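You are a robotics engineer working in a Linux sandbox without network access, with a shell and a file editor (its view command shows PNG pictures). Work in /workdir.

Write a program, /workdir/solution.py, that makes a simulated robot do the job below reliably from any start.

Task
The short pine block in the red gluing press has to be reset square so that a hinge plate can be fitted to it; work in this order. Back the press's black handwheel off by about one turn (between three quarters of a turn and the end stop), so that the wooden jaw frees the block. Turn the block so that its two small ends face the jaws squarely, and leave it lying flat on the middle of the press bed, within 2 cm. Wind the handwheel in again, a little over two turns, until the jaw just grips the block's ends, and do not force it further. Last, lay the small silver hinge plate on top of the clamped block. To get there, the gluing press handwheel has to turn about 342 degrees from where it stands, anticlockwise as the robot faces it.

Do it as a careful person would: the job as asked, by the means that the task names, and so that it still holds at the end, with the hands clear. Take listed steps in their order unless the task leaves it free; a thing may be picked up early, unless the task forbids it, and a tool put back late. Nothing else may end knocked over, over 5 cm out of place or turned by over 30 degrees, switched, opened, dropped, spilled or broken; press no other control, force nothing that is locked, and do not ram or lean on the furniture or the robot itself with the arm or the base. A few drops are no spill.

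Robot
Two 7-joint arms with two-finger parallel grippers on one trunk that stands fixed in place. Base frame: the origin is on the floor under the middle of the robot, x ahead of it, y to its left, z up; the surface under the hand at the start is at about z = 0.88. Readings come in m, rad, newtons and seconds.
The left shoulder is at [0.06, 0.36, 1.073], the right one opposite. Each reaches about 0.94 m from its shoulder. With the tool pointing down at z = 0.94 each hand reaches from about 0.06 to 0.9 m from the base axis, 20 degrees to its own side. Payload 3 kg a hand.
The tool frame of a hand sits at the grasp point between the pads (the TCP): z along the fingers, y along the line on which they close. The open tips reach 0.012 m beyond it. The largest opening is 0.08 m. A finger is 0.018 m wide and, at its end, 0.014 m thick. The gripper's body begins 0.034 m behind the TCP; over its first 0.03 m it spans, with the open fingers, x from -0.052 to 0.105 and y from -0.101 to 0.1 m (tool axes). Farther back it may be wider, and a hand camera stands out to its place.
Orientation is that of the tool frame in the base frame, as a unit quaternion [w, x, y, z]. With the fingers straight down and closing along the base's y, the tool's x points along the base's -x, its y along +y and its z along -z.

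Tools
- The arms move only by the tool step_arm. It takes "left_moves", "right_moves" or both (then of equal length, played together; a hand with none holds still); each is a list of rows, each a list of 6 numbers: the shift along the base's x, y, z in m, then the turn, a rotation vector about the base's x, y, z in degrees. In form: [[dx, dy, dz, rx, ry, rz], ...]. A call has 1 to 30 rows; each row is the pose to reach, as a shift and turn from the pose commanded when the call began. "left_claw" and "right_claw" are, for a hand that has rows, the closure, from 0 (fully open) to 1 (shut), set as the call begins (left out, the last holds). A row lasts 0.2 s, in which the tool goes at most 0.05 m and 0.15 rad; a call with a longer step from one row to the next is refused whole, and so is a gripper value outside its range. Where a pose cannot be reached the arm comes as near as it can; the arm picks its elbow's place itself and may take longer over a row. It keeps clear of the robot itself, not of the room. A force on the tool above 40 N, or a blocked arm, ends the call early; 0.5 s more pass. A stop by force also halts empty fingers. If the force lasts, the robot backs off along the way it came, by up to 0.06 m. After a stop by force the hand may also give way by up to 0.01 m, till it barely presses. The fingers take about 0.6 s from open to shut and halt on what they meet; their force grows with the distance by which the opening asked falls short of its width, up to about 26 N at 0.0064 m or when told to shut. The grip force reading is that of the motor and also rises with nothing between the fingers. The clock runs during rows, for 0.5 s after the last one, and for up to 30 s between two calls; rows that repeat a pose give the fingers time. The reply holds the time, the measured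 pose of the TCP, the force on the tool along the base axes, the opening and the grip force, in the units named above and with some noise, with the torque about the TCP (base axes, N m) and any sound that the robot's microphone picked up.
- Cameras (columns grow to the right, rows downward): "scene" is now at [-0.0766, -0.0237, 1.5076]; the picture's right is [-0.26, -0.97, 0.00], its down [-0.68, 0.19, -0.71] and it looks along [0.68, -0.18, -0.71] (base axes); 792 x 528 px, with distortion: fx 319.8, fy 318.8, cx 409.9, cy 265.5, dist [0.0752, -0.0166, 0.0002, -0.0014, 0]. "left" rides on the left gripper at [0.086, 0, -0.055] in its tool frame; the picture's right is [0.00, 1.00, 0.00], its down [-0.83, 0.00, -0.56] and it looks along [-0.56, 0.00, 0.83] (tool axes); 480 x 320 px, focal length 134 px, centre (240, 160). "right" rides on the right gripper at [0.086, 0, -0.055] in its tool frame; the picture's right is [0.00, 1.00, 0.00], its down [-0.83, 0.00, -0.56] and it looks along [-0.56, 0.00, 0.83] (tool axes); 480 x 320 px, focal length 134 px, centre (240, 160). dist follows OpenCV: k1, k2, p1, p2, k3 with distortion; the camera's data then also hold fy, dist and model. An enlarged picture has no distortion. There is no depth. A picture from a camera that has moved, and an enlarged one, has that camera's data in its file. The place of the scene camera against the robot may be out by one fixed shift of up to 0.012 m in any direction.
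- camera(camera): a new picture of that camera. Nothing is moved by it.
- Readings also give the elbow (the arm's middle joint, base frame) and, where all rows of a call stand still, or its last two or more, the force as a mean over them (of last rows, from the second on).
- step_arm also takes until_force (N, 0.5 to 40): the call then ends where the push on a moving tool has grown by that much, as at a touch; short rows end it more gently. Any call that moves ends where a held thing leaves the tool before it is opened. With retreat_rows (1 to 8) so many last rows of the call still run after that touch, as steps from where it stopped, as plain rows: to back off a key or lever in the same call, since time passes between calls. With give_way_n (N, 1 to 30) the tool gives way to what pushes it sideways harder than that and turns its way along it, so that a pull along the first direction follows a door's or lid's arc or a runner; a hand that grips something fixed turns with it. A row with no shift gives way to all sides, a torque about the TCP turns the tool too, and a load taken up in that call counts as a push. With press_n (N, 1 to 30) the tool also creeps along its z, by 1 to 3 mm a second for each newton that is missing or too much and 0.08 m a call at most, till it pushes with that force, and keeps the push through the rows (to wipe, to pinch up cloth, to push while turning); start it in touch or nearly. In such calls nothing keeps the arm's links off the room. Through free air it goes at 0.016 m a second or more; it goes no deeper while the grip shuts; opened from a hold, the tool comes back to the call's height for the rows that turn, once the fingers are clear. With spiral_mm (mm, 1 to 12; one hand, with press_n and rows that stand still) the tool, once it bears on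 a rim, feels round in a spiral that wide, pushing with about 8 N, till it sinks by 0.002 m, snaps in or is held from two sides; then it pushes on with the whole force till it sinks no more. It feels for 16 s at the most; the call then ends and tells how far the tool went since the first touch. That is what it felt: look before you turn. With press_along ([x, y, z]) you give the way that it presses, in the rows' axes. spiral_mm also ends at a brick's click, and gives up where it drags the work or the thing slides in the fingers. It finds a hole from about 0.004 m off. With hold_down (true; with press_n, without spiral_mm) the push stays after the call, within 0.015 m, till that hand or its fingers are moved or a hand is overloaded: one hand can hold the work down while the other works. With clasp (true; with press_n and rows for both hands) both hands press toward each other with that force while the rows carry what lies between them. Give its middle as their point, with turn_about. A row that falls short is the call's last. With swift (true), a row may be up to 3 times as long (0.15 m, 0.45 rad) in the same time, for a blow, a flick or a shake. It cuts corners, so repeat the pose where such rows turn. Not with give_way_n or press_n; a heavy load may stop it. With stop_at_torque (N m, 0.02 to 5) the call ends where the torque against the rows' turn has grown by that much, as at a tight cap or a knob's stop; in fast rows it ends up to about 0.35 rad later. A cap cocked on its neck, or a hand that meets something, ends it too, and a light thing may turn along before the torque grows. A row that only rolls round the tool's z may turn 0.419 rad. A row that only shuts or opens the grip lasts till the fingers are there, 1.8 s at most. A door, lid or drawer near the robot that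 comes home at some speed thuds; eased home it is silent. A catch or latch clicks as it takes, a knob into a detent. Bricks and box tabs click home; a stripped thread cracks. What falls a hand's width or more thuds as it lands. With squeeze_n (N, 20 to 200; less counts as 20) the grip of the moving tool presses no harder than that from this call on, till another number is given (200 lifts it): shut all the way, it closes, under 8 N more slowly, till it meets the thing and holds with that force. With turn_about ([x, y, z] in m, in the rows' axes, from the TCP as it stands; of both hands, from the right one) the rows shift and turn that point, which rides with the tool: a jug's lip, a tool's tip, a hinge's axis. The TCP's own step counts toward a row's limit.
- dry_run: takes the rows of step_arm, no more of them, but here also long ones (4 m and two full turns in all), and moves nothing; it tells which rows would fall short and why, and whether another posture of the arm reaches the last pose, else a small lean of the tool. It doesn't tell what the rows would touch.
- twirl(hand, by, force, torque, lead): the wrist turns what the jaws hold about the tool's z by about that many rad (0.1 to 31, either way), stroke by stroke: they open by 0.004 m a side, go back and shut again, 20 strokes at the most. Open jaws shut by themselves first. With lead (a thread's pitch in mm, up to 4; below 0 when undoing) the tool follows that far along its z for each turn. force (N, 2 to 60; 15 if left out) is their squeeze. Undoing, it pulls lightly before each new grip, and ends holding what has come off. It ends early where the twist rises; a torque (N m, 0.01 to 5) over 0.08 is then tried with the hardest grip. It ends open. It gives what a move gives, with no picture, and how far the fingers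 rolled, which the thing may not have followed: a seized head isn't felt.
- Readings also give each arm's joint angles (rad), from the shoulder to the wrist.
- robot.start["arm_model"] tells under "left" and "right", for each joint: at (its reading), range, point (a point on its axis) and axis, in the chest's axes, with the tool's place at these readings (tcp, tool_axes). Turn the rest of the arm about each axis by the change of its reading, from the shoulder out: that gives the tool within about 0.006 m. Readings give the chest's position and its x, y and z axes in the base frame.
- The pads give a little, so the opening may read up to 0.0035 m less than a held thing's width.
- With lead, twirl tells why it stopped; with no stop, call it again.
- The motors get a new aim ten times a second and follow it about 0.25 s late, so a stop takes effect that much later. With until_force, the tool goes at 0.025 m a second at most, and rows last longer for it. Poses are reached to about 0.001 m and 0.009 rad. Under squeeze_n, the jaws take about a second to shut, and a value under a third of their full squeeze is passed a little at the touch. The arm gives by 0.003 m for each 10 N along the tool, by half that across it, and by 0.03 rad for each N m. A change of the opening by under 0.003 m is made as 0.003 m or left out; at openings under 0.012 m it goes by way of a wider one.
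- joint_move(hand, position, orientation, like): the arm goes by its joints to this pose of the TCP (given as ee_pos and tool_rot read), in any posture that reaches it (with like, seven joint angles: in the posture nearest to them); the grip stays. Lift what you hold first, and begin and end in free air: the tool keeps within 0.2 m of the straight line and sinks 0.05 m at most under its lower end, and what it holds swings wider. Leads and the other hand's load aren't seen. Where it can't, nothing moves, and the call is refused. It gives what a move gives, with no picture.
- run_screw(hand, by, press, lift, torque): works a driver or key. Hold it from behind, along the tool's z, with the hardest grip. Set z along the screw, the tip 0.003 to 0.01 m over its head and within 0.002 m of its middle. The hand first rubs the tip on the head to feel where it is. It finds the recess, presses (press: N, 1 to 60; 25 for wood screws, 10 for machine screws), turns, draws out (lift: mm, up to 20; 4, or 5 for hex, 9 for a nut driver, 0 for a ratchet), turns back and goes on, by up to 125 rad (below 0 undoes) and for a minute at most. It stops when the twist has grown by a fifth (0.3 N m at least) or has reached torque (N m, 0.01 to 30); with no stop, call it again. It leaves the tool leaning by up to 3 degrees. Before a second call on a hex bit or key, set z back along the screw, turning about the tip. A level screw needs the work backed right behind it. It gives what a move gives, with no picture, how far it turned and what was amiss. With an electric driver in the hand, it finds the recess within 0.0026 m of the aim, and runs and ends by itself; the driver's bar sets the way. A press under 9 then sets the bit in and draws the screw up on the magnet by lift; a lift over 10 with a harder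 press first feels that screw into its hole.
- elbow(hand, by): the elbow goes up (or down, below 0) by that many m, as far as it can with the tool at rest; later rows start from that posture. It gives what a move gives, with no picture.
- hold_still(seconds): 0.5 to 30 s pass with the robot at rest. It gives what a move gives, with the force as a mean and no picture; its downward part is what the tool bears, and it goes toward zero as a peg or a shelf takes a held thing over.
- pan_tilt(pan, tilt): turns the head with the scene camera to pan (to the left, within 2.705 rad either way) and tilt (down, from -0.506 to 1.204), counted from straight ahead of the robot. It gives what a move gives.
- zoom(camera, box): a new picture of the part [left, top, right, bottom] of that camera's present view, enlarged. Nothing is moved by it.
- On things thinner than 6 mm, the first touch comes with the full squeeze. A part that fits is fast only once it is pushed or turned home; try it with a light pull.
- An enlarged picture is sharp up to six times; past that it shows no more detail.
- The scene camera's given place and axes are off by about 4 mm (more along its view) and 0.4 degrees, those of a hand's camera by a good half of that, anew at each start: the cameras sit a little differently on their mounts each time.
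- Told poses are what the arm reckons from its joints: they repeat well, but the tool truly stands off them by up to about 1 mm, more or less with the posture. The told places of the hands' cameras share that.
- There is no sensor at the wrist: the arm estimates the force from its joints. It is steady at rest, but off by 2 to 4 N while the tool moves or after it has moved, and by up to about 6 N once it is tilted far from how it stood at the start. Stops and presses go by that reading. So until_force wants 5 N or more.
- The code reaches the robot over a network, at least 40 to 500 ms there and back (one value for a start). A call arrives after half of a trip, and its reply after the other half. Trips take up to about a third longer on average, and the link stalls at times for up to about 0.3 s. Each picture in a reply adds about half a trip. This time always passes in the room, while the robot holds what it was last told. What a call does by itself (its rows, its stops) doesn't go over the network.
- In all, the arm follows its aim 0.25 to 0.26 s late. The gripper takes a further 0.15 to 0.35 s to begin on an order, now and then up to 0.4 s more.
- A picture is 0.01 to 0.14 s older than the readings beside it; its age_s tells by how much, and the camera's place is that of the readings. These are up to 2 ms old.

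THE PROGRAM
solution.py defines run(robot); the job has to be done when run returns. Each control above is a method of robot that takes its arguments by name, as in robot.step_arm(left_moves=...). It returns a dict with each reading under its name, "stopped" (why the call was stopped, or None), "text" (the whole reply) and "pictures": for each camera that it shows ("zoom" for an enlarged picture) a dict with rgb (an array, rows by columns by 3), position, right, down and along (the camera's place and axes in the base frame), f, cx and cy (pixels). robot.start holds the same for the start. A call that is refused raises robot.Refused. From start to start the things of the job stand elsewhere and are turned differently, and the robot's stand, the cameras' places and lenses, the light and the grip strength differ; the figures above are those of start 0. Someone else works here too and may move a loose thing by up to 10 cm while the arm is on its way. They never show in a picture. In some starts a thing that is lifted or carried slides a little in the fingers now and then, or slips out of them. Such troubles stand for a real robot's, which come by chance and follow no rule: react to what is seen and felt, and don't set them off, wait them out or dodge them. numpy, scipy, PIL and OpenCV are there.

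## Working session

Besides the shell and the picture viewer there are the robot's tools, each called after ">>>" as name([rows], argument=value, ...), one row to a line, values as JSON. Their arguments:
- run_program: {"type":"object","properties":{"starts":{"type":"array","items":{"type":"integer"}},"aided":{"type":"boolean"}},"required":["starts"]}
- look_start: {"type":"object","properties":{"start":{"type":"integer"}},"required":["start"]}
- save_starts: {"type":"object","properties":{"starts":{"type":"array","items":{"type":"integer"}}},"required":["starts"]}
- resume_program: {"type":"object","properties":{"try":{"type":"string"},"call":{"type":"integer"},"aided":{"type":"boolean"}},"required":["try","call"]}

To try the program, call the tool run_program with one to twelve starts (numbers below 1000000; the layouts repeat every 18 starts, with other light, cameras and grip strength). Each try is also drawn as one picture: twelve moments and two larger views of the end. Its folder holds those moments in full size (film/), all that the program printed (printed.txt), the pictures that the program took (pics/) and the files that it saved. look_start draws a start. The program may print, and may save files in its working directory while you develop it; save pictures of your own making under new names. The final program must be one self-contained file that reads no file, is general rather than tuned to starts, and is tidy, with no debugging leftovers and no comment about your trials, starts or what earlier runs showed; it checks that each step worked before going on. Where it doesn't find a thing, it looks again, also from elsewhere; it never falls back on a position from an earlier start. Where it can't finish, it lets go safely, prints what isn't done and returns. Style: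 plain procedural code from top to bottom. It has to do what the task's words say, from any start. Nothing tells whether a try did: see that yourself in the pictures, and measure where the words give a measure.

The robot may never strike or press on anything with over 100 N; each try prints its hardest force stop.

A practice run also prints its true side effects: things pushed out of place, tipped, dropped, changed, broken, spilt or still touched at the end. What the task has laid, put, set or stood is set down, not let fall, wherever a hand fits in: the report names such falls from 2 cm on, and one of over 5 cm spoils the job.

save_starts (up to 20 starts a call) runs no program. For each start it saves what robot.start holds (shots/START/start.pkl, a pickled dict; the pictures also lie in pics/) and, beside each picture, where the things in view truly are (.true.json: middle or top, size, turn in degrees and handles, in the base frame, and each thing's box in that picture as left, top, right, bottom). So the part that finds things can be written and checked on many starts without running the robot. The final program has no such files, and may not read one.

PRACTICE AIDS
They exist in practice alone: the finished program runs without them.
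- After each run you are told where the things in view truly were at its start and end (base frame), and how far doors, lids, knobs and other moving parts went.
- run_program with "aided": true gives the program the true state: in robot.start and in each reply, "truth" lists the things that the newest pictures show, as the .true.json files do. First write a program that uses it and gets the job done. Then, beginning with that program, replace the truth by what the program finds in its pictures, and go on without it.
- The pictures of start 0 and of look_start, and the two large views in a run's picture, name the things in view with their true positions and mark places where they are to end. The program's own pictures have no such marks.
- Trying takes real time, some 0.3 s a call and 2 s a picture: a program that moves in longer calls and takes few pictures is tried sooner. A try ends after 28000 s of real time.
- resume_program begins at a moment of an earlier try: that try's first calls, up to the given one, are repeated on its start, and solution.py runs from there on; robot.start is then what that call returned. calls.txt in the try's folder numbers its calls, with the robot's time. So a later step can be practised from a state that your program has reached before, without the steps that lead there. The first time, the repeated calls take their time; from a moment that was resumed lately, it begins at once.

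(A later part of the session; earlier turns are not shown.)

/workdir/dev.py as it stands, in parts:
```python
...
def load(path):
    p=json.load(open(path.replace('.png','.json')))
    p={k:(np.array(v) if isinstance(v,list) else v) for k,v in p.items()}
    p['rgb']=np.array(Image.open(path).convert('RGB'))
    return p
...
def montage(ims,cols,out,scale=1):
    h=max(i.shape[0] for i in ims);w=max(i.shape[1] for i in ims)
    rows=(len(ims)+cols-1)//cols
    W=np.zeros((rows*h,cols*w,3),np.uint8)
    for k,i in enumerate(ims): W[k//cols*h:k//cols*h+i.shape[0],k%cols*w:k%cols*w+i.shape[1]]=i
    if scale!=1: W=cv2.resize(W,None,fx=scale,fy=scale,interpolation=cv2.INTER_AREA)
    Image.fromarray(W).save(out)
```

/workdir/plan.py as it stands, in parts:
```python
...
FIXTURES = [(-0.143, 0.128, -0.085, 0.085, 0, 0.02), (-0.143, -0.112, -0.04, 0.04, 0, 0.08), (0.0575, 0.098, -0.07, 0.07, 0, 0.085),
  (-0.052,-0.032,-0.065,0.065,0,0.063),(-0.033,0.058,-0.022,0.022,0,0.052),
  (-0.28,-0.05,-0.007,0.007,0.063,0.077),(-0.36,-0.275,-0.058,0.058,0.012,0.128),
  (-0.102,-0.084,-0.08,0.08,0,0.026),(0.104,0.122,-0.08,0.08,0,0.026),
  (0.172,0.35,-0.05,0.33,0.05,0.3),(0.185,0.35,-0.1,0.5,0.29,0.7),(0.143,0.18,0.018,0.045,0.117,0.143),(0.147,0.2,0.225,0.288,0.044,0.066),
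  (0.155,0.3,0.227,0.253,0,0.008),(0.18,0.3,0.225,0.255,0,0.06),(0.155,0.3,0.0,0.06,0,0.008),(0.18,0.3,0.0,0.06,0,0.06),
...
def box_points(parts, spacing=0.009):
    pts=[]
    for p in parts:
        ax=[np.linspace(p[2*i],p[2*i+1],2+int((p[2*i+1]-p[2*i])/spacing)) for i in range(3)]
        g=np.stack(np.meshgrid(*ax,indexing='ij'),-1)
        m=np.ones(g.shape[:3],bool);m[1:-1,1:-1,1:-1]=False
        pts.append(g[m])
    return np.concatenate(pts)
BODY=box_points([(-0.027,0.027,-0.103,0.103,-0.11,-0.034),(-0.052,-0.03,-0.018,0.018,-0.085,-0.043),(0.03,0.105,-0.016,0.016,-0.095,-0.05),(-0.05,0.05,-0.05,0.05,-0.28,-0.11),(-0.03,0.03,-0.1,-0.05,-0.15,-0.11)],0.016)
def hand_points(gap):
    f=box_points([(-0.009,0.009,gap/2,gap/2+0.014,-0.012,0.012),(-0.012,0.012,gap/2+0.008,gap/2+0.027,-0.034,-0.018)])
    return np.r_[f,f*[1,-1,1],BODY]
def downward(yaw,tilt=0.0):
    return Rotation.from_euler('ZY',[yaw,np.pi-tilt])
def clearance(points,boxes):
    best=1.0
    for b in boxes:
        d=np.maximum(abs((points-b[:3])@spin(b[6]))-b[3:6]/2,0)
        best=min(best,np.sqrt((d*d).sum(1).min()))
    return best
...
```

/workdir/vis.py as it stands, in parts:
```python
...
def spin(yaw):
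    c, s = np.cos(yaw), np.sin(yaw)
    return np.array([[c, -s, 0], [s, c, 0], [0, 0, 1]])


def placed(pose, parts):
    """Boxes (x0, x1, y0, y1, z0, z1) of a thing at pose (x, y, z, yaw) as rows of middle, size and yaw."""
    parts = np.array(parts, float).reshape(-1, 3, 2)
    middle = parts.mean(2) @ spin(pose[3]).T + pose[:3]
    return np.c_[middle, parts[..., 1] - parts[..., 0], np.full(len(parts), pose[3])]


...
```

>>> run_program(starts=[2], aided=true)

```text
start 2: the program ran to its end; ended at 225 s after 134 calls; force stops 0; side effects: none; picture: runs/010_start2/film.png
truly, at the start (base frame, m): gluing press handwheel middle [0.328, -0.107, 0.952], turned to 432.0 degrees (shut 0.0, open 1080.0); pine offcut middle [0.618, -0.055, 0.916], turned 26.0 degrees; gluing press bed top [0.613, -0.1, 0.9], turned -90.0 degrees; hinge plate middle [0.601, 0.128, 0.885], turned 16.0 degrees; cork sanding block middle [0.44, 0.1, 0.896], turned 8.0 degrees; compressor switch middle [0.798, 0.05, 1.08], turned to -7.0 degrees (shut -7.0, open 7.0); gluing press jaw middle [0.553, -0.1, 0.922], slid to 0.012 (shut 0.0, open 0.03); compressor regulator middle [0.79, 0.005, 1.13], turned to -0.0 degrees (shut 0.0, open 180.0); glue pot switch middle [0.646, -0.518, 0.906], turned to -7.0 degrees (shut -7.0, open 7.0); compressor drain valve middle [0.765, 0.153, 0.935], turned to -0.0 degrees (shut 0.0, open 90.0); compressor relief pull middle [0.762, -0.07, 1.01], slid to -0.0 (shut 0.0, open 0.008); glue brush middle [0.458, -0.562, 0.887], turned 80.0 degrees; front left screw middle [0.52, 0.501, 0.982], turned to 0.0 degrees (shut 0.0, open 1800.0); front left screw thread middle [0.52, 0.501, 0.962], slid to 0.0 (shut 0.0, open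 0.015); glue pot plug middle [0.963, -0.27, 1.059], turned -90.0 degrees; glue pot cord middle [0.905, -0.331, 0.916]
truly, at the end (base frame, m): gluing press handwheel middle [0.328, -0.107, 0.952], turned to 432.0 degrees (shut 0.0, open 1080.0); pine offcut middle [0.618, -0.055, 0.916], turned 26.0 degrees; gluing press bed top [0.613, -0.1, 0.9], turned -90.0 degrees; hinge plate middle [0.594, 0.079, 0.885], turned -76.0 degrees; back right screw middle [0.64, 0.239, 0.967], turned to 1800.0 degrees (shut 0.0, open 1800.0); cork sanding block middle [0.44, 0.1, 0.896], turned 8.0 degrees; compressor drain valve middle [0.765, 0.153, 0.935], turned to -0.0 degrees (shut 0.0, open 90.0); gluing press jaw middle [0.553, -0.1, 0.922], slid to 0.012 (shut 0.0, open 0.03); compressor switch middle [0.798, 0.05, 1.08], turned to -7.0 degrees (shut -7.0, open 7.0); compressor relief pull middle [0.762, -0.07, 1.01], slid to -0.0 (shut 0.0, open 0.008); compressor regulator middle [0.79, 0.005, 1.13], turned to -0.0 degrees (shut 0.0, open 180.0); carpenter pencil middle [0.88, 0.099, 0.884], turned 70.0 degrees; glue brush middle [0.458, -0.562, 0.887], turned 80.0 degrees; glue pot switch middle [0.646, -0.518, 0.906], turned to -7.0 degrees (shut -7.0, open 7.0); air clamp ram middle [0.5, -0.79, 0.968], slid to -0.0 (shut 0.0, open 0.045); drill driver middle [0.863, 0.415, 1.022], turned 100.0 degrees
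truly, parts that move: gluing press handwheel turns from 0 (shut) to 1080 (open) degrees: 432 at the start, 432 to 432 on the way, 432 at the end; compressor switch turns from -7 (shut) to 7 (open) degrees: -7 at the start, -7 to -7 on the way, -7 at the end; gluing press jaw slides from 0 (shut) to 30 (open) mm: 12 at the start, 12 to 12 on the way, 12 at the end; compressor regulator turns from 0 (shut) to 180 (open) degrees: -0 at the start, -0 to -0 on the way, -0 at the end; glue pot switch turns from -7 (shut) to 7 (open) degrees: -7 at the start, -7 to -7 on the way, -7 at the end; compressor drain valve turns from 0 (shut) to 90 (open) degrees: -0 at the start, -0 to -0 on the way, -0 at the end; compressor relief pull slides from 0 (shut) to 8 (open) mm: -0 at the start, -0 to -0 on the way, -0 at the end; front left screw turns from 0 (shut) to 1800 (open) degrees: 0 at the start, 0 to 0 on the way, 0 at the end
ies on the row's line, as far along as the tool got
3 90 0 yaw 17 err [-0.3 -0.1  0.6] gap 0.049 0.049 24.2 moved [-1.  0. 15.] 0.0 {'size': [0.042, 0.05, 0.01], 'tilt': 0, 'foot_top_z': [0.895, 0.905]}
4 90 0 yaw 17 err [-0.2  0.4  0.2] gap 0.0151 0.0151 23.6 moved [ 0.  0. 15.] 0.0 {'size': [0.042, 0.05, 0.01], 'tilt': 0, 'foot_top_z': [0.895, 0.905]}
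5 20 0 yaw -53 err [-0.5 -0.1  0.1] gap 0.0438 0.0438 24.2 moved [ 0.  0. 15.] 0.0 {'size': [0.042, 0.05, 0.01], 'tilt': 0, 'foot_top_z': [0.895, 0.905]}
6 60 0 yaw -13 err [-0.3  0.5  0.3] gap 0.0516 0.0516 23.6 moved [ 0.  1. 15.] 0.0 {'size': [0.042, 0.05, 0.01], 'tilt': 0, 'foot_top_z': [0.895, 0.905]}
7 0 15 yaw -72 err [ 0.1    -0.1     0.2795] gap 0.0412 0.0412 23.9 moved [ 0.  0. 14.] 0.0 {'size': [0.042, 0.05, 0.01], 'tilt': 0, 'foot_top_z': [0.894, 0.904]}
8 35 15 yaw -37 err [ 0.1     0.5    -0.5205] gap 0.038 0.038 24.2 moved [ 3. -1. 14.] -11.0 {'size': [0.042, 0.05, 0.01], 'tilt': 0, 'foot_top_z': [0.894, 0.904]}
EXTRA {'stopped in row 1 (left hand)': "the force on the tool changed by as much as was asked; the commanded pose now lies on the row's line, as far along as the tool got"}
STOP stopped in row 1 (left hand): the force on the tool changed by as much as was asked; the commanded pose now lies on the row's line, as far along as the tool got
9 90 15 yaw 8 err [ 0.6     0.4    -0.3205] gap 0.049 0.049 23.9 moved [ 1.  0. 15.] 1.0 {'size': [0.042, 0.05, 0.01], 'tilt': 0, 'foot_top_z': [0.895, 0.905]}
10 35 -25 yaw -46 err [0.3    0.2    0.5207] gap 0.0151 0.0151 24.5 moved [ 5. -5. 12.] -56.0 {'size': [0.042, 0.05, 0.01], 'tilt': 1, 'foot_top_z': [0.892, 0.902]}
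EXTRA {'stopped in row 1 (left hand)': "the force on the tool changed by as much as was asked; the commanded pose now lies on the row's line, as far along as the tool got"}
STOP stopped in row 1 (left hand): the force on the tool changed by as much as was asked; the commanded pose now lies on the row's line, as far along as the tool got
11 60 25 yaw -77 err [ 0.2    -0.1     0.1207] gap 0.0151 0.0151 23.6 moved [ 0. -1. 12.] -29.0 {'size': [0.042, 0.05, 0.01], 'tilt': 0, 'foot_top_z': [0.892, 0.902]}
EXTRA {'stopped in row 1 (left hand)': "the force on the tool changed by as much as was asked; the commanded pose now lies on the row's line, as far along as the tool got"}
STOP stopped in row 1 (left hand): the force on the tool changed by as much as was asked; the commanded pose now lies on the row's line, as far along as the tool got
```

```bash
cd /workdir && grep -v -e EXTRA -e STOP runs/010_start2/printed.txt | head -4 | cut -c1-200; python -c "
from dev import *
fs=sorted(glob.glob('runs/010_start2/pics/*zoom.png'))
montage([load(f)['rgb'] for f in fs],4,'v/a.png',0.8)"
```

```text
0 0 0 yaw -74 err [ 0.1 -0.6 10.1] gap 0.0 0.0 17.6 moved [0. 0. 0.] 0.0 {'size': [0.042, 0.05, 0.01], 'tilt': 0, 'foot_top_z': [0.88, 0.89]}
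1 35 0 yaw -39 err [ 0.  -0.1  1. ] gap 0.0426 0.0426 23.4 moved [ 1. -1. 15.] 1.0 {'size': [0.042, 0.05, 0.01], 'tilt': 0, 'foot_top_z': [0.895, 0.905]}
2 -35 0 yaw -108 err [-0.3  0.1  0.1] gap 0.0429 0.0429 24.1 moved [ 0.  0. 15.] -1.0 {'size': [0.042, 0.05, 0.01], 'tilt': 0, 'foot_top_z': [0.895, 0.905]}
3 90 0 yaw 17 err [-0.3 -0.1  0.6] gap 0.049 0.049 24.2 moved [-1.  0. 15.] 0.0 {'size': [0.042, 0.05, 0.01], 'tilt': 0, 'foot_top_z': [0.895, 0.905]}
```

View /workdir/v/a.png

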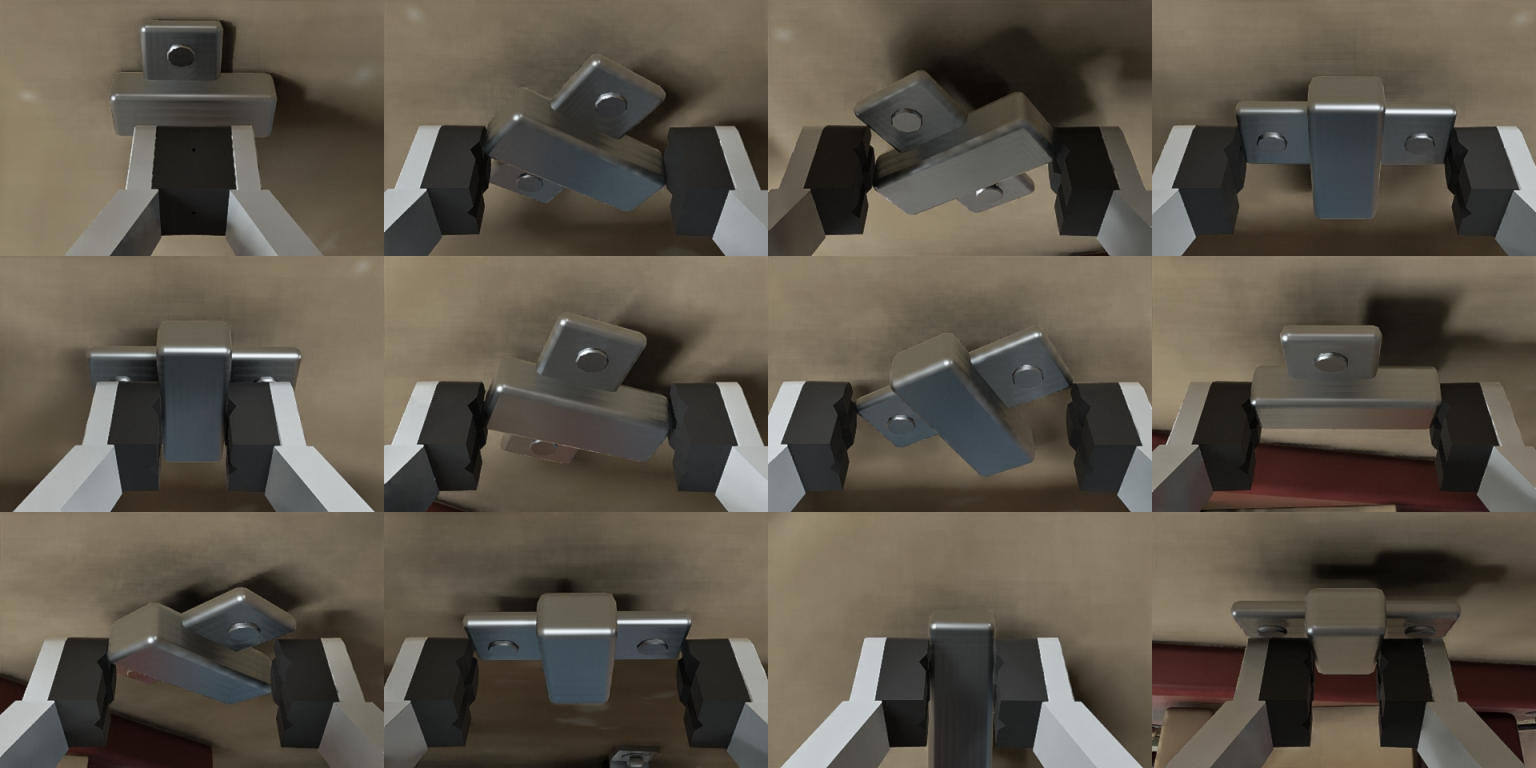

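```bash
cd /workdir
cat > plan2.py <<'E'
from plan import *
import json,pickle,time
from collections import Counter
rng=np.random.default_rng(0)
L=[]
for s in range(18):
    T={}
    for c in ['scene','left','right']:
        for t in json.load(open(f'shots/{s}/pics/000_{c}.true.json'))['things']: T.setdefault(t['name'],t)
    bed=np.array(T['gluing press bed']['top'])-[0,0,.02]
    cork=T.get('cork sanding block',{'centre':{1:[.455,.12,.896],9:[.45,.15,.896]}.get(s)})
    L.append((np.array(T['hinge plate']['centre'])-bed,np.radians(T['hinge plate']['yaw']),np.array(cork['centre'])-bed))
    st=pickle.load(open(f'shots/{s}/start.pkl','rb'))
    if __name__=='__main__': print(s,bed,np.round(st['left_ee_pos']-bed,2),np.round(st['right_ee_pos']-bed,2),st['head pan, tilt'],(np.array(cork['centre'])-bed).round(3)[:2])
PL=box_points([(-.021,.021,-.008,.008,0,.01),(-.009,.009,-.025,.025,0,.004)],0.003)
def plan(p,yaw,obs):
    C=[]
    for rel in range(0,360,5):
        y=(np.degrees(yaw)+90+rel+215)%360-215
        if y>60: continue
        for tilt in (0,10,-10,20,-20,30,-30):
            for h in (0.001,0.0045):
                off=abs((rel+45)%90-45);side=(rel+45)//90%2
                C.append((min(off,20)+abs(tilt)+side*8+(h>0.002)*12+abs(y+45)/30,rel,y,tilt,h))
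    best=(-1,)
    for c,rel,y,tilt,h in sorted(C):
        A=downward(np.radians(y),np.radians(tilt)).as_matrix();t=np.radians(tilt)
        q=(PL[PL[:,2]>h]@spin(yaw).T)@A
        gap=2*abs(q[abs(q[:,0])<0.015,1]).max()+0.01
        tcp=np.array([p[0],p[1],h+0.012*np.cos(t)+0.009*abs(np.sin(t))])
        pts=hand_points(gap)@A.T+tcp
        cl=min(clearance(pts,obs),pts[-len(BODY):,2].min())
        if cl>0.004: cl=min([cl]+[clearance(pts-d*A[:,2],obs) for d in (0.04,0.08,0.14)])
        best=max(best,(round(cl*1000,1),rel,round(y),tilt,h,round(gap,3)))
        if cl>0.004: break
    return best
if __name__=='__main__':
  for s,(p,yaw,c) in enumerate(L):
    obs=np.r_[placed(np.zeros(4),FIXTURES),placed(np.r_[c[:2],0,np.radians(8)],[(-.056,.056,-.033,.033,0,.032)])]
    t=time.time();print(s,p[:2].round(3),plan(p,yaw,obs),round(time.time()-t,1))
  C=Counter()
  for k in range(300):
    p,yaw,c=L[k%18];a=rng.uniform(0,7);p=p+rng.uniform(.03,.1)*np.array([np.cos(a),np.sin(a),0]);yaw=yaw+rng.normal()*.3
    obs=np.r_[placed(np.zeros(4),FIXTURES),placed(np.r_[c[:2],0,np.radians(8)],[(-.056,.056,-.033,.033,0,.032)])]
    if clearance(PL@spin(yaw).T+[p[0],p[1],0],obs)<0.008 or p[0]<-0.235: continue
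    b=plan(p,yaw,obs)
    C[abs(b[3]) if b[0]>=4 else 'none']+=1
    if b[0]<4: print(p[:2].round(3),b)
  print(C)
E
timeout 550 python plan2.py
```

```text
0 [ 0.563 -0.1    0.88 ] [0.08 0.21 0.26] [-0.02 -0.33  0.27] [-0.265, 0.787] [-0.056  0.25 ]
1 [ 0.613 -0.1    0.88 ] [0.05 0.31 0.27] [-0.19 -0.19  0.3 ] [-0.138, 0.969] [-0.158  0.22 ]
2 [ 0.613 -0.1    0.88 ] [-0.11  0.22  0.25] [-0.07 -0.26  0.28] [-0.122, 0.958] [-0.173  0.2  ]
3 [ 0.613 -0.05   0.88 ] [-0.03  0.19  0.32] [-0.14 -0.19  0.33] [0.232, 0.764] [-0.173  0.162]
4 [ 0.513 -0.05   0.88 ] [0.02 0.25 0.25] [ 0.01 -0.22  0.33] [-0.314, 0.834] [-0.108  0.25 ]
5 [ 0.563 -0.1    0.88 ] [-0.23  0.14  0.3 ] [-0.04 -0.23  0.3 ] [-0.401, 0.841] [-0.095  0.25 ]
6 [ 0.563 -0.1    0.88 ] [-0.23  0.15  0.28] [-0.15 -0.22  0.33] [-0.131, 1.049] [-0.173  0.132]
7 [ 0.563 -0.05   0.88 ] [-0.01  0.3   0.25] [-0.04 -0.15  0.32] [0.003, 0.778] [-0.06  0.25]
8 [ 0.613 -0.1    0.88 ] [0.04 0.24 0.26] [-0.14 -0.29  0.23] [-0.15, 0.897] [-0.173  0.216]
9 [ 0.563 -0.1    0.88 ] [0.08 0.24 0.3 ] [-0.01 -0.31  0.26] [0.25, 0.791] [-0.113  0.25 ]
10 [ 0.513 -0.1    0.88 ] [0.04 0.23 0.23] [-0.05 -0.25  0.23] [-0.278, 0.871] [-0.173  0.129]
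11 [ 0.513 -0.05   0.88 ] [-0.05  0.18  0.3 ] [ 0.06 -0.3   0.23] [-0.209, 0.871] [-0.046  0.25 ]
12 [ 0.563 -0.05   0.88 ] [-0.06  0.26  0.31] [ 0.02 -0.18  0.28] [0.229, 0.942] [-0.173  0.136]
13 [ 0.513 -0.1    0.88 ] [0.07 0.23 0.23] [-0.02 -0.22  0.27] [0.19, 0.88] [-0.141  0.25 ]
14 [ 0.613 -0.05   0.88 ] [0.   0.25 0.28] [-0.14 -0.15  0.32] [0.002, 0.951] [-0.138  0.25 ]
15 [ 0.563 -0.15   0.88 ] [0.01 0.18 0.23] [-0.06 -0.31  0.28] [0.042, 1.021] [-0.173  0.174]
16 [ 0.613 -0.1    0.88 ] [-0.01  0.21  0.27] [-0.13 -0.19  0.3 ] [-0.258, 0.78] [-0.054  0.25 ]
17 [ 0.563 -0.1    0.88 ] [-0.09  0.21  0.33] [-0.03 -0.2   0.33] [0.105, 0.805] [-0.057  0.25 ]
0 [-0.003  0.134] (np.float64(11.3), 270, -105, 0, 0.001, np.float64(0.06)) 0.0
1 [0.046 0.187] (np.float64(14.3), 0, 11, 0, 0.001, np.float64(0.052)) 0.0
2 [-0.012  0.228] (np.float64(6.5), 180, -74, -10, 0.001, np.float64(0.052)) 0.0
3 [0.079 0.145] (np.float64(5.7), 105, 40, 0, 0.001, np.float64(0.063)) 0.1
4 [-0.089  0.131] (np.float64(7.4), 270, -118, 0, 0.001, np.float64(0.06)) 0.0
5 [0.042 0.178] (np.float64(27.0), 0, -31, 0, 0.001, np.float64(0.052)) 0.0
6 [-0.102 -0.108] (np.float64(4.6), 240, -100, -10, 0.001, np.float64(0.062)) 0.6
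7 [0.131 0.201] (np.float64(4.9), 135, 7, 20, 0.001, np.float64(0.058)) 0.6
8 [-0.225  0.125] (np.float64(14.3), 180, -128, 0, 0.001, np.float64(0.052)) 0.0
9 [-0.186  0.165] (np.float64(8.0), 0, -1, 0, 0.001, np.float64(0.052)) 0.0
10 [0.091 0.194] (np.float64(10.3), 315, 5, 0, 0.001, np.float64(0.058)) 0.1
11 [0.104 0.262] (np.float64(3.3), 20, -16, 10, 0.0045, np.float64(0.055)) 1.5
12 [0.042 0.178] (np.float64(9.1), 180, -79, 0, 0.001, np.float64(0.052)) 0.0
13 [0.118 0.199] (np.float64(6.5), 40, 2, 10, 0.001, np.float64(0.056)) 0.3
14 [0.072 0.178] (np.float64(4.6), 355, 2, 0, 0.001, np.float64(0.053)) 0.0
15 [0.088 0.125] (np.float64(1.7), 205, -47, 30, 0.0045, np.float64(0.055)) 1.5
16 [-0.048  0.109] (np.float64(5.8), 75, -76, 10, 0.0045, np.float64(0.035)) 0.8
17 [0.111 0.229] (np.float64(5.1), 290, 14, 20, 0.001, np.float64(0.063)) 0.9
[0.163 0.168] (np.float64(0.0), 355, -69, 30, 0.0045, np.float64(0.053))
[0.072 0.263] (np.float64(1.8), 275, -121, -30, 0.0045, np.float64(0.03))
[0.097 0.137] (np.float64(1.1), 335, 22, 0, 0.0045, np.float64(0.055))
[0.134 0.123] (np.float64(0.0), 275, 57, 30, 0.0045, np.float64(0.03))
[-0.189  0.071] (np.float64(0.4), 300, -5, 0, 0.001, np.float64(0.062))
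[0.14  0.174] (np.float64(2.4), 20, 13, 30, 0.0045, np.float64(0.055))
[0.159 0.173] (np.float64(0.0), 355, -21, 30, 0.0045, np.float64(0.053))
[0.127 0.169] (np.float64(1.9), 60, 15, 20, 0.0045, np.float64(0.045))
[0.145 0.185] (np.float64(0.8), 60, 8, 30, 0.0045, np.float64(0.045))
[0.135 0.165] (np.float64(0.0), 355, 7, 30, 0.0045, np.float64(0.053))
[0.167 0.186] (np.float64(0.0), 355, -63, 30, 0.0045, np.float64(0.053))
[0.18 0.14] (np.float64(0.0), 355, -54, 30, 0.0045, np.float64(0.053))
[0.107 0.148] (np.float64(2.6), 330, 17, 0, 0.0045, np.float64(0.054))
[-0.218  0.038] (np.float64(0.0), 355, 57, 30, 0.0045, np.float64(0.053))
[0.155 0.108] (np.float64(0.0), 290, 56, 30, 0.0045, np.float64(0.039))
[0.166 0.194] (np.float64(0.0), 355, -40, 30, 0.0045, np.float64(0.053))
[0.146 0.168] (np.float64(0.0), 355, -51, 30, 0.0045, np.float64(0.053))
[0.141 0.176] (np.float64(0.4), 260, 1, 30, 0.0045, np.float64(0.033))
[0.138 0.168] (np.float64(0.5), 310, 14, 30, 0.0045, np.float64(0.049))
[0.168 0.17 ] (np.float64(0.0), 355, -48, 30, 0.0045, np.float64(0.053))
[0.07  0.272] (np.float64(0.0), 355, -40, 30, 0.0045, np.float64(0.053))
[0.199 0.168] (np.float64(0.0), 355, -162, 30, 0.0045, np.float64(0.053))
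[0.154 0.121] (np.float64(0.0), 355, -30, 30, 0.0045, np.float64(0.053))
[0.15  0.138] (np.float64(0.0), 315, 60, 30, 0.0045, np.float64(0.051))
[0.122 0.147] (np.float64(1.4), 70, 16, 10, 0.0045, np.float64(0.037))
[0.129 0.141] (np.float64(0.0), 355, -129, 30, 0.0045, np.float64(0.053))
[-0.23   0.043] (np.float64(0.0), 355, 40, 30, 0.0045, np.float64(0.053))
[0.117 0.152] (np.float64(3.0), 340, 19, 10, 0.0045, np.float64(0.055))
[0.159 0.115] (np.float64(0.0), 315, 58, 30, 0.0045, np.float64(0.051))
[0.143 0.181] (np.float64(2.3), 50, 11, 30, 0.0045, np.float64(0.049))
[0.138 0.159] (np.float64(0.8), 245, 15, 30, 0.0045, np.float64(0.042))
[0.174 0.155] (np.float64(0.0), 355, -48, 30, 0.0045, np.float64(0.053))
[0.151 0.178] (np.float64(0.0), 355, -60, 30, 0.0045, np.float64(0.053))
[0.148 0.148] (np.float64(0.0), 315, 60, 30, 0.0045, np.float64(0.051))
[0.189 0.179] (np.float64(0.0), 355, -63, 30, 0.0045, np.float64(0.053))
[0.121 0.13 ] (np.float64(0.0), 355, -7, 30, 0.0045, np.float64(0.053))
[-0.186  0.075] (np.float64(3.2), 235, -95, 10, 0.0045, np.float64(0.047))
[0.167 0.14 ] (np.float64(0.0), 355, 45, 30, 0.0045, np.float64(0.053))
[0.147 0.19 ] (np.float64(0.0), 355, -44, 30, 0.0045, np.float64(0.053))
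[0.151 0.119] (np.float64(0.0), 355, 36, 30, 0.0045, np.float64(0.053))
Counter({0: 112, 'none': 40, 20: 12, 10: 11, 30: 4})
```

```bash
cd /workdir && cat > mot.py <<'E'
import itertools

import cv2
import numpy as np
from numpy.linalg import norm
from scipy.optimize import least_squares
from scipy.spatial.transform import Rotation

BENCH = 0.88
CRUISE = 0.18
LEAST_YAW = np.radians(-215)
MOST_YAW = np.radians(60)
PIVOT = np.array([-0.2825, 0.0, 0.07])
CRANK = 0.045
DOWN_POSTURE = [0.5, 0.1, 0.0, 2.2, 0.0, 1.0, 0.5]
CRANK_POSTURE = [1.0, 0.4, 0.6, 2.4, -1.6, 1.7, -0.4]
PARKED_POSTURE = [-1.7, -0.1, 1.1, 2.0, 0.0, 1.3, -0.5]


def spin(yaw):
    c, s = np.cos(yaw), np.sin(yaw)
    return np.array([[c, -s, 0], [s, c, 0], [0, 0, 1]])


def downward(yaw, tilt=0.0):
    return Rotation.from_euler("ZY", [yaw, np.pi - tilt])


def forward(roll):
    return Rotation.from_euler("YZ", [90, roll - 180], degrees=True)


def tool_pose(job):
    reading, site = job["reading"], job["site"]
    back = Rotation.from_matrix(spin(-site[3]))
    return back.apply(reading["left_ee_pos"] - site[:3]), back * Rotation.from_quat(np.roll(reading["left_tool_rot"], -1))


def move(job, waypoints, stride=0.04, swing=0.13, **limits):
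    poses = [tool_pose(job)]
    for place, turn in waypoints:
        start, facing = poses[-1]
        shift, twist = place - start, (turn * facing.inv()).as_rotvec()
        count = 1 + int(max(norm(shift) / stride, norm(twist) / swing))
        poses += [(start + shift * k / count, Rotation.from_rotvec(twist * k / count) * facing) for k in range(1, count + 1)]
    to_base = spin(job["site"][3])
    for first in range(1, len(poses), 28):
        start, facing = tool_pose(job)
        rows = [[*to_base @ (place - start), *to_base @ (turn * facing.inv()).as_rotvec(degrees=True)] for place, turn in poses[first:first + 28]]
        job["reading"] = job["robot"].step_arm(left_moves=np.array(rows + rows[-1:] * 2).tolist(), **limits)
        if job["reading"]["stopped"]:
            return False
    place, turn = tool_pose(job)
    return norm(place - poses[-1][0]) < 0.004 and (turn * poses[-1][1].inv()).magnitude() < 0.06


def set_gap(job, gap):
    job["reading"] = job["robot"].step_arm(left_moves=[[0.0] * 6] * 3, left_claw=float(1 - gap / 0.08))
    return job["reading"]["left_finger_gap"]


def swing_arm(job, hand, place, turn, posture):
    to_base = Rotation.from_matrix(spin(job["site"][3]))
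    job["reading"] = job["robot"].joint_move(hand=hand, position=(to_base.apply(place) + job["site"][:3]).tolist(),
                                             orientation=np.roll((to_base * turn).as_quat(), 1).tolist(), like=posture)


def wrist_yaw(yaw):
    return (yaw + np.radians(260)) % (2 * np.pi) - np.radians(260)


def travel(job, place, yaw, tilt=0.0):
    start, facing = tool_pose(job)
    across = facing.apply([0, 1, 0])
    old_yaw = wrist_yaw(np.arctan2(-across[0], across[1]))
    turn = downward(yaw, tilt)
    up = np.r_[start[:2], max(start[2], CRUISE)]
    over = np.r_[place[:2], max(place[2], CRUISE)]
    a, b = np.minimum(up, [0, 1, 1]), np.minimum(over, [0, 1, 1])
    route = [(up, facing), (a, facing), ((a + b) / 2, downward((old_yaw + yaw) / 2)), (b, turn), (over, turn), (np.array(place), turn)]
    return move(job, route)
E
cp mot.py solution.py; cat >> solution.py <<'E'
def run(robot):
    job={'robot':robot,'reading':robot.start,'site':np.array([0,0,BENCH,0.])}
    T={t['name']:t for t in robot.start['truth']}
    swing_arm(job,'right',np.array([0.42,-0.6,0.37]),downward(0),PARKED_POSTURE)
    ok=move(job,[(np.array([0.42,0.35,0.32]),downward(0))])
    robot.pan_tilt(pan=-0.12,tilt=0.8)
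    r=robot.zoom(camera='scene',box=[198,132,594,396]);T.update({t['name']:t for t in r['truth']})
    rng=np.random.default_rng(int(robot.start['left_ee_pos'][0]*1e4))
    job['site']=np.r_[np.array(T['gluing press bed']['top'][:2])+rng.normal(size=2)*.008,BENCH,0]
    oks=[ok]
    for p,yaw in (((-0.01,0,0.2),0),((-0.02,0.02,0.18),-90),((-0.02,0,0.2),-180),((-0.04,0.17,0.24),-90),((-0.06,-0.15,0.24),0),((-0.04,0.18,0.24),0)):
        oks.append(travel(job,np.array(p),np.radians(yaw)))
        r=robot.zoom(camera='left',box=[90,0,390,200]);T.update({t['name']:t for t in r['truth']})
    c=np.array(T['hinge plate']['centre'])-job['site'][:3]
    yaw,tilt=(rng.uniform(-3,.5),0) if c[0]<0.03 else (rng.uniform(-.2,.3),np.radians(20))
    oks.append(travel(job,c-0.12*downward(yaw,tilt).apply([0,0,1]),yaw,tilt))
    robot.zoom(camera='left',box=[165,90,315,190])
    oks.append(travel(job,np.array([-0.21,0.25,0.32]),0));q=job['reading']['left_joint angles']
    job['site']=np.r_[np.array(T['gluing press bed']['top'][:2]),BENCH,0]
    swing_arm(job,'left',PIVOT+[-0.1,0.06,0.16],forward(0),CRANK_POSTURE)
    oks.append(move(job,[(PIVOT+[-0.1,0,0],forward(0))]))
    robot.zoom(camera='left',box=[120,70,360,230])
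    oks.append(move(job,[(PIVOT+[-0.1,0.06,0.16],forward(0))]))
    swing_arm(job,'left',np.array([-0.21,0.25,0.32]),downward(0),list(q))
    print(''.join(str(int(o)) for o in oks),q)
E
```

```text
(no output)
```

>>> run_program(starts=[0,1,3,4,5,6,7,8,9,11,13,15], aided=true)

```text
start 0: the program ran to its end; ended at 57 s after 24 calls; force stops 0; side effects: none; picture: runs/011_start0/film.png
truly, at the start (base frame, m): gluing press handwheel middle [0.278, -0.107, 0.952], turned to 432.0 degrees (shut 0.0, open 1080.0); pine offcut middle [0.568, -0.055, 0.916], turned 26.0 degrees; gluing press bed top [0.563, -0.1, 0.9], turned -90.0 degrees; hinge plate middle [0.56, 0.034, 0.885], turned -105.0 degrees; compressor gauge needle middle [0.732, 0.149, 1.131], turned to -0.0 degrees (shut 0.0, open 270.0); compressor switch middle [0.748, 0.05, 1.08], turned to -7.0 degrees (shut -7.0, open 7.0); compressor regulator middle [0.74, 0.005, 1.13], turned to -0.0 degrees (shut 0.0, open 180.0); back right screw middle [0.59, 0.239, 0.967], turned to 1800.0 degrees (shut 0.0, open 1800.0); compressor drain valve middle [0.715, 0.153, 0.935], turned to -0.0 degrees (shut 0.0, open 90.0); compressor relief pull middle [0.712, -0.07, 1.01], slid to -0.0 (shut 0.0, open 0.008); thick packers drawer middle [0.845, 0.033, 1.226], slid to -0.0 (shut 0.0, open 0.13); glue pot switch middle [0.596, -0.518, 0.906], turned to -7.0 degrees (shut -7.0, open 7.0); coach screws drawer middle [0.845, 0.033, 1.307], slid to 0.0 (shut 0.0, open 0.13); compressor fan middle [0.825, -0.096, 1.12], turned to 0.0 degrees (shut 0.0, open 360.0); cork sanding block middle [0.507, 0.15, 0.896], turned 8.0 degrees; steel knobs drawer middle [0.845, 0.305, 1.226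], slid to 0.0 (shut 0.0, open 0.13)
truly, at the end (base frame, m): gluing press handwheel middle [0.278, -0.107, 0.952], turned to 432.0 degrees (shut 0.0, open 1080.0); pine offcut middle [0.568, -0.055, 0.916], turned 26.0 degrees; gluing press bed top [0.563, -0.1, 0.9], turned -90.0 degrees; hinge plate middle [0.56, 0.034, 0.885], turned -105.0 degrees; air clamp ram middle [0.45, -0.79, 0.968], slid to -0.0 (shut 0.0, open 0.045); cork sanding block middle [0.507, 0.15, 0.896], turned 8.0 degrees; back right screw middle [0.59, 0.239, 0.967], turned to 1800.0 degrees (shut 0.0, open 1800.0); glue brush middle [0.408, -0.562, 0.887], turned 80.0 degrees; compressor gauge needle middle [0.732, 0.149, 1.131], turned to -0.0 degrees (shut 0.0, open 270.0); glue pot switch middle [0.596, -0.518, 0.906], turned to -7.0 degrees (shut -7.0, open 7.0); gluing press jaw middle [0.503, -0.1, 0.922], slid to 0.012 (shut 0.0, open 0.03); compressor regulator middle [0.74, 0.005, 1.13], turned to -0.0 degrees (shut 0.0, open 180.0); air clamp valve middle [0.447, -0.885, 0.943], turned to 0.0 degrees (shut 0.0, open 90.0); compressor switch middle [0.748, 0.05, 1.08], turned to -7.0 degrees (shut -7.0, open 7.0); compressor drain valve middle [0.715, 0.153, 0.935], turned to -0.0 degrees (shut 0.0, open 90.0)
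truly, parts that move: gluing press handwheel turns from 0 (shut) to 1080 (open) degrees: 432 at the start, 432 to 432 on the way, 432 at the end; compressor gauge needle turns from 0 (shut) to 270 (open) degrees: -0 at the start, -0 to -0 on the way, -0 at the end; compressor switch turns from -7 (shut) to 7 (open) degrees: -7 at the start, -7 to -7 on the way, -7 at the end; compressor regulator turns from 0 (shut) to 180 (open) degrees: -0 at the start, -0 to -0 on the way, -0 at the end; back right screw turns from 0 (shut) to 1800 (open) degrees: 1800 at the start, 1800 to 1800 on the way, 1800 at the end; compressor drain valve turns from 0 (shut) to 90 (open) degrees: -0 at the start, -0 to -0 on the way, -0 at the end; compressor relief pull slides from 0 (shut) to 8 (open) mm: -0 at the start, -0 to -0 on the way, -0 at the end; thick packers drawer slides from 0 (shut) to 130 (open) mm: -0 at the start, -0 to -0 on the way, -0 at the end
11111111111 [0.054, -0.674, 0.367, 2.321, 0.227, 1.464, 0.326]

start 1: the program ran to its end; ended at 50 s after 24 calls; force stops 0; side effects: none; picture: runs/011_start1/film.png
truly, at the start (base frame, m): gluing press handwheel middle [0.328, -0.107, 0.952], turned to 432.0 degrees (shut 0.0, open 1080.0); pine offcut middle [0.618, -0.055, 0.916], turned 26.0 degrees; gluing press bed top [0.613, -0.1, 0.9], turned -90.0 degrees; hinge plate middle [0.659, 0.087, 0.885], turned -79.0 degrees; back right screw middle [0.64, 0.239, 0.967], turned to 1800.0 degrees (shut 0.0, open 1800.0); compressor switch middle [0.798, 0.05, 1.08], turned to -7.0 degrees (shut -7.0, open 7.0); front right screw middle [0.52, 0.239, 0.982], turned to 0.0 degrees (shut 0.0, open 1800.0); compressor drain valve middle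 [0.765, 0.153, 0.935], turned to -0.0 degrees (shut 0.0, open 90.0); compressor regulator middle [0.79, 0.005, 1.13], turned to -0.0 degrees (shut 0.0, open 180.0); drill driver direction switch middle [0.861, 0.427, 1.116], turned to 7.0 degrees (shut -7.0, open 7.0); drill driver middle [0.863, 0.415, 1.022], turned 100.0 degrees; drill driver trigger middle [0.858, 0.442, 1.039], slid to -0.0 (shut 0.0, open 0.004); compressor relief pull middle [0.762, -0.07, 1.01], slid to -0.0 (shut 0.0, open 0.008); back left screw middle [0.64, 0.501, 0.982], turned to 0.0 degrees (shut 0.0, open 1800.0); gluing press jaw middle [0.553, -0.1, 0.922], slid to 0.012 (shut 0.0, open 0.03); back left screw thread middle [0.64, 0.501, 0.962], slid to 0.0 (shut 0.0, open 0.015)
truly, at the end (base frame, m): gluing press handwheel middle [0.328, -0.107, 0.952], turned to 432.0 degrees (shut 0.0, open 1080.0); pine offcut middle [0.618, -0.055, 0.916], turned 26.0 degrees; gluing press bed top [0.613, -0.1, 0.9], turned -90.0 degrees; hinge plate middle [0.659, 0.087, 0.885], turned -79.0 degrees; front right screw middle [0.52, 0.239, 0.982], turned to 0.0 degrees (shut 0.0, open 1800.0); cork sanding block middle [0.44, 0.092, 0.896], turned 8.0 degrees; back right screw middle [0.64, 0.239, 0.967], turned to 1800.0 degrees (shut 0.0, open 1800.0); air clamp ram middle [0.5, -0.79, 0.968], slid to -0.0 (shut 0.0, open 0.045); glue brush middle [0.458, -0.562, 0.887], turned 80.0 degrees; gluing press jaw middle [0.553, -0.1, 0.922], slid to 0.012 (shut 0.0, open 0.03); compressor regulator middle [0.79, 0.005, 1.13], turned to -0.0 degrees (shut 0.0, open 180.0); glue pot switch middle [0.646, -0.518, 0.906], turned to -7.0 degrees (shut -7.0, open 7.0); compressor switch middle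 [0.798, 0.05, 1.08], turned to -7.0 degrees (shut -7.0, open 7.0); air clamp valve middle [0.497, -0.885, 0.943], turned to 0.0 degrees (shut 0.0, open 90.0); compressor drain valve middle [0.765, 0.153, 0.935], turned to -0.0 degrees (shut 0.0, open 90.0)
truly, parts that move: gluing press handwheel turns from 0 (shut) to 1080 (open) degrees: 432 at the start, 432 to 432 on the way, 432 at the end; back right screw turns from 0 (shut) to 1800 (open) degrees: 1800 at the start, 1800 to 1800 on the way, 1800 at the end; compressor switch turns from -7 (shut) to 7 (open) degrees: -7 at the start, -7 to -7 on the way, -7 at the end; front right screw turns from 0 (shut) to 1800 (open) degrees: 0 at the start, 0 to 0 on the way, 0 at the end; compressor drain valve turns from 0 (shut) to 90 (open) degrees: -0 at the start, -0 to -0 on the way, -0 at the end; compressor regulator turns from 0 (shut) to 180 (open) degrees: -0 at the start, -0 to -0 on the way, -0 at the end; drill driver direction switch turns from -7 (shut) to 7 (open) degrees: 7 at the start, 7 to 7 on the way, 7 at the end; drill driver trigger slides from 0 (shut) to 4 (open) mm: -0 at the start, -0 to -0 on the way, -0 at the end
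11111011111 [0.36, -0.492, 0.148, 2.225, 0.073, 1.405, 0.476]

start 3: the program ran to its end; ended at 57 s after 24 calls; force stops 0; side effects: none; picture: runs/011_start3/film.png
truly, at the start (base frame, m): gluing press handwheel middle [0.328, -0.057, 0.952], turned to 432.0 degrees (shut 0.0, open 1080.0); pine offcut middle [0.618, -0.005, 0.916], turned 26.0 degrees; gluing press bed top [0.613, -0.05, 0.9], turned -90.0 degrees; hinge plate middle [0.692, 0.095, 0.885], turned -155.0 degrees; compressor regulator middle [0.79, 0.055, 1.13], turned to -0.0 degrees (shut 0.0, open 180.0); compressor switch middle [0.798, 0.1, 1.08], turned to -7.0 degrees (shut -7.0, open 7.0); front right screw middle [0.52, 0.289, 0.982], turned to 0.0 degrees (shut 0.0, open 1800.0); compressor relief pull middle [0.762, -0.02, 1.01], slid to -0.0 (shut 0.0, open 0.008); thick packers drawer middle [0.895, 0.083, 1.226], slid to -0.0 (shut 0.0, open 0.13); compressor drain valve middle [0.765, 0.203, 0.935], turned to -0.0 degrees (shut 0.0, open 90.0); gluing press jaw middle [0.553, -0.05, 0.922], slid to 0.012 (shut 0.0, open 0.03); cork sanding block middle [0.44, 0.112, 0.896], turned 8.0 degrees; coach screws drawer middle [0.895, 0.083, 1.307], slid to 0.0 (shut 0.0, open 0.13); odd fixings drawer middle [0.895, -0.053, 1.226], slid to 0.0 (shut 0.0, open 0.13); brackets drawer middle [0.895, 0.083, 1.388], slid to 0.0 (shut 0.0, open 0.13); steel knobs drawer middle [0.895, 0.355, 1.226], slid to 0.0 (shut 0.0, open 0.13)
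truly, at the end (base frame, m): gluing press handwheel middle [0.328, -0.057, 0.952], turned to 432.0 degrees (shut 0.0, open 1080.0); pine offcut middle [0.618, -0.005, 0.916], turned 26.0 degrees; gluing press bed top [0.613, -0.05, 0.9], turned -90.0 degrees; hinge plate middle [0.692, 0.095, 0.885], turned -155.0 degrees; front right screw middle [0.52, 0.289, 0.982], turned to 0.0 degrees (shut 0.0, open 1800.0); cork sanding block middle [0.44, 0.112, 0.896], turned 8.0 degrees; air clamp ram middle [0.5, -0.74, 0.968], slid to -0.0 (shut 0.0, open 0.045); glue brush middle [0.458, -0.512, 0.887], turned 80.0 degrees; air clamp valve middle [0.497, -0.835, 0.943], turned to 0.0 degrees (shut 0.0, open 90.0); gluing press jaw middle [0.553, -0.05, 0.922], slid to 0.012 (shut 0.0, open 0.03); compressor regulator middle [0.79, 0.055, 1.13], turned to -0.0 degrees (shut 0.0, open 180.0); compressor switch middle [0.798, 0.1, 1.08], turned to -7.0 degrees (shut -7.0, open 7.0); front left screw middle [0.52, 0.551, 0.982], turned to 0.0 degrees (shut 0.0, open 1800.0); glue pot switch middle [0.646, -0.468, 0.906], turned to -7.0 degrees (shut -7.0, open 7.0); compressor drain valve middle [0.765, 0.203, 0.935], turned to -0.0 degrees (shut 0.0, open 90.0)
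truly, parts that move: gluing press handwheel turns from 0 (shut) to 1080 (open) degrees: 432 at the start, 432 to 432 on the way, 432 at the end; compressor regulator turns from 0 (shut) to 180 (open) degrees: -0 at the start, -0 to -0 on the way, -0 at the end; compressor switch turns from -7 (shut) to 7 (open) degrees: -7 at the start, -7 to -7 on the way, -7 at the end; front right screw turns from 0 (shut) to 1800 (open) degrees: 0 at the start, 0 to 0 on the way, 0 at the end; compressor relief pull slides from 0 (shut) to 8 (open) mm: -0 at the start, -0 to -0 on the way, -0 at the end; thick packers drawer slides from 0 (shut) to 130 (open) mm: -0 at the start, -0 to -0 on the way, -0 at the end; compressor drain valve turns from 0 (shut) to 90 (open) degrees: -0 at the start, -0 to -0 on the way, -0 at the end; gluing press jaw slides from 0 (shut) to 30 (open) mm: 12 at the start, 12 to 12 on the way, 12 at the end
11111111111 [0.155, -0.572, 0.225, 2.279, 0.119, 1.426, 0.321]

start 4: the program crashed; ended at 40 s after 20 calls; force stops 0; side effects: none; picture: runs/011_start4/film.png
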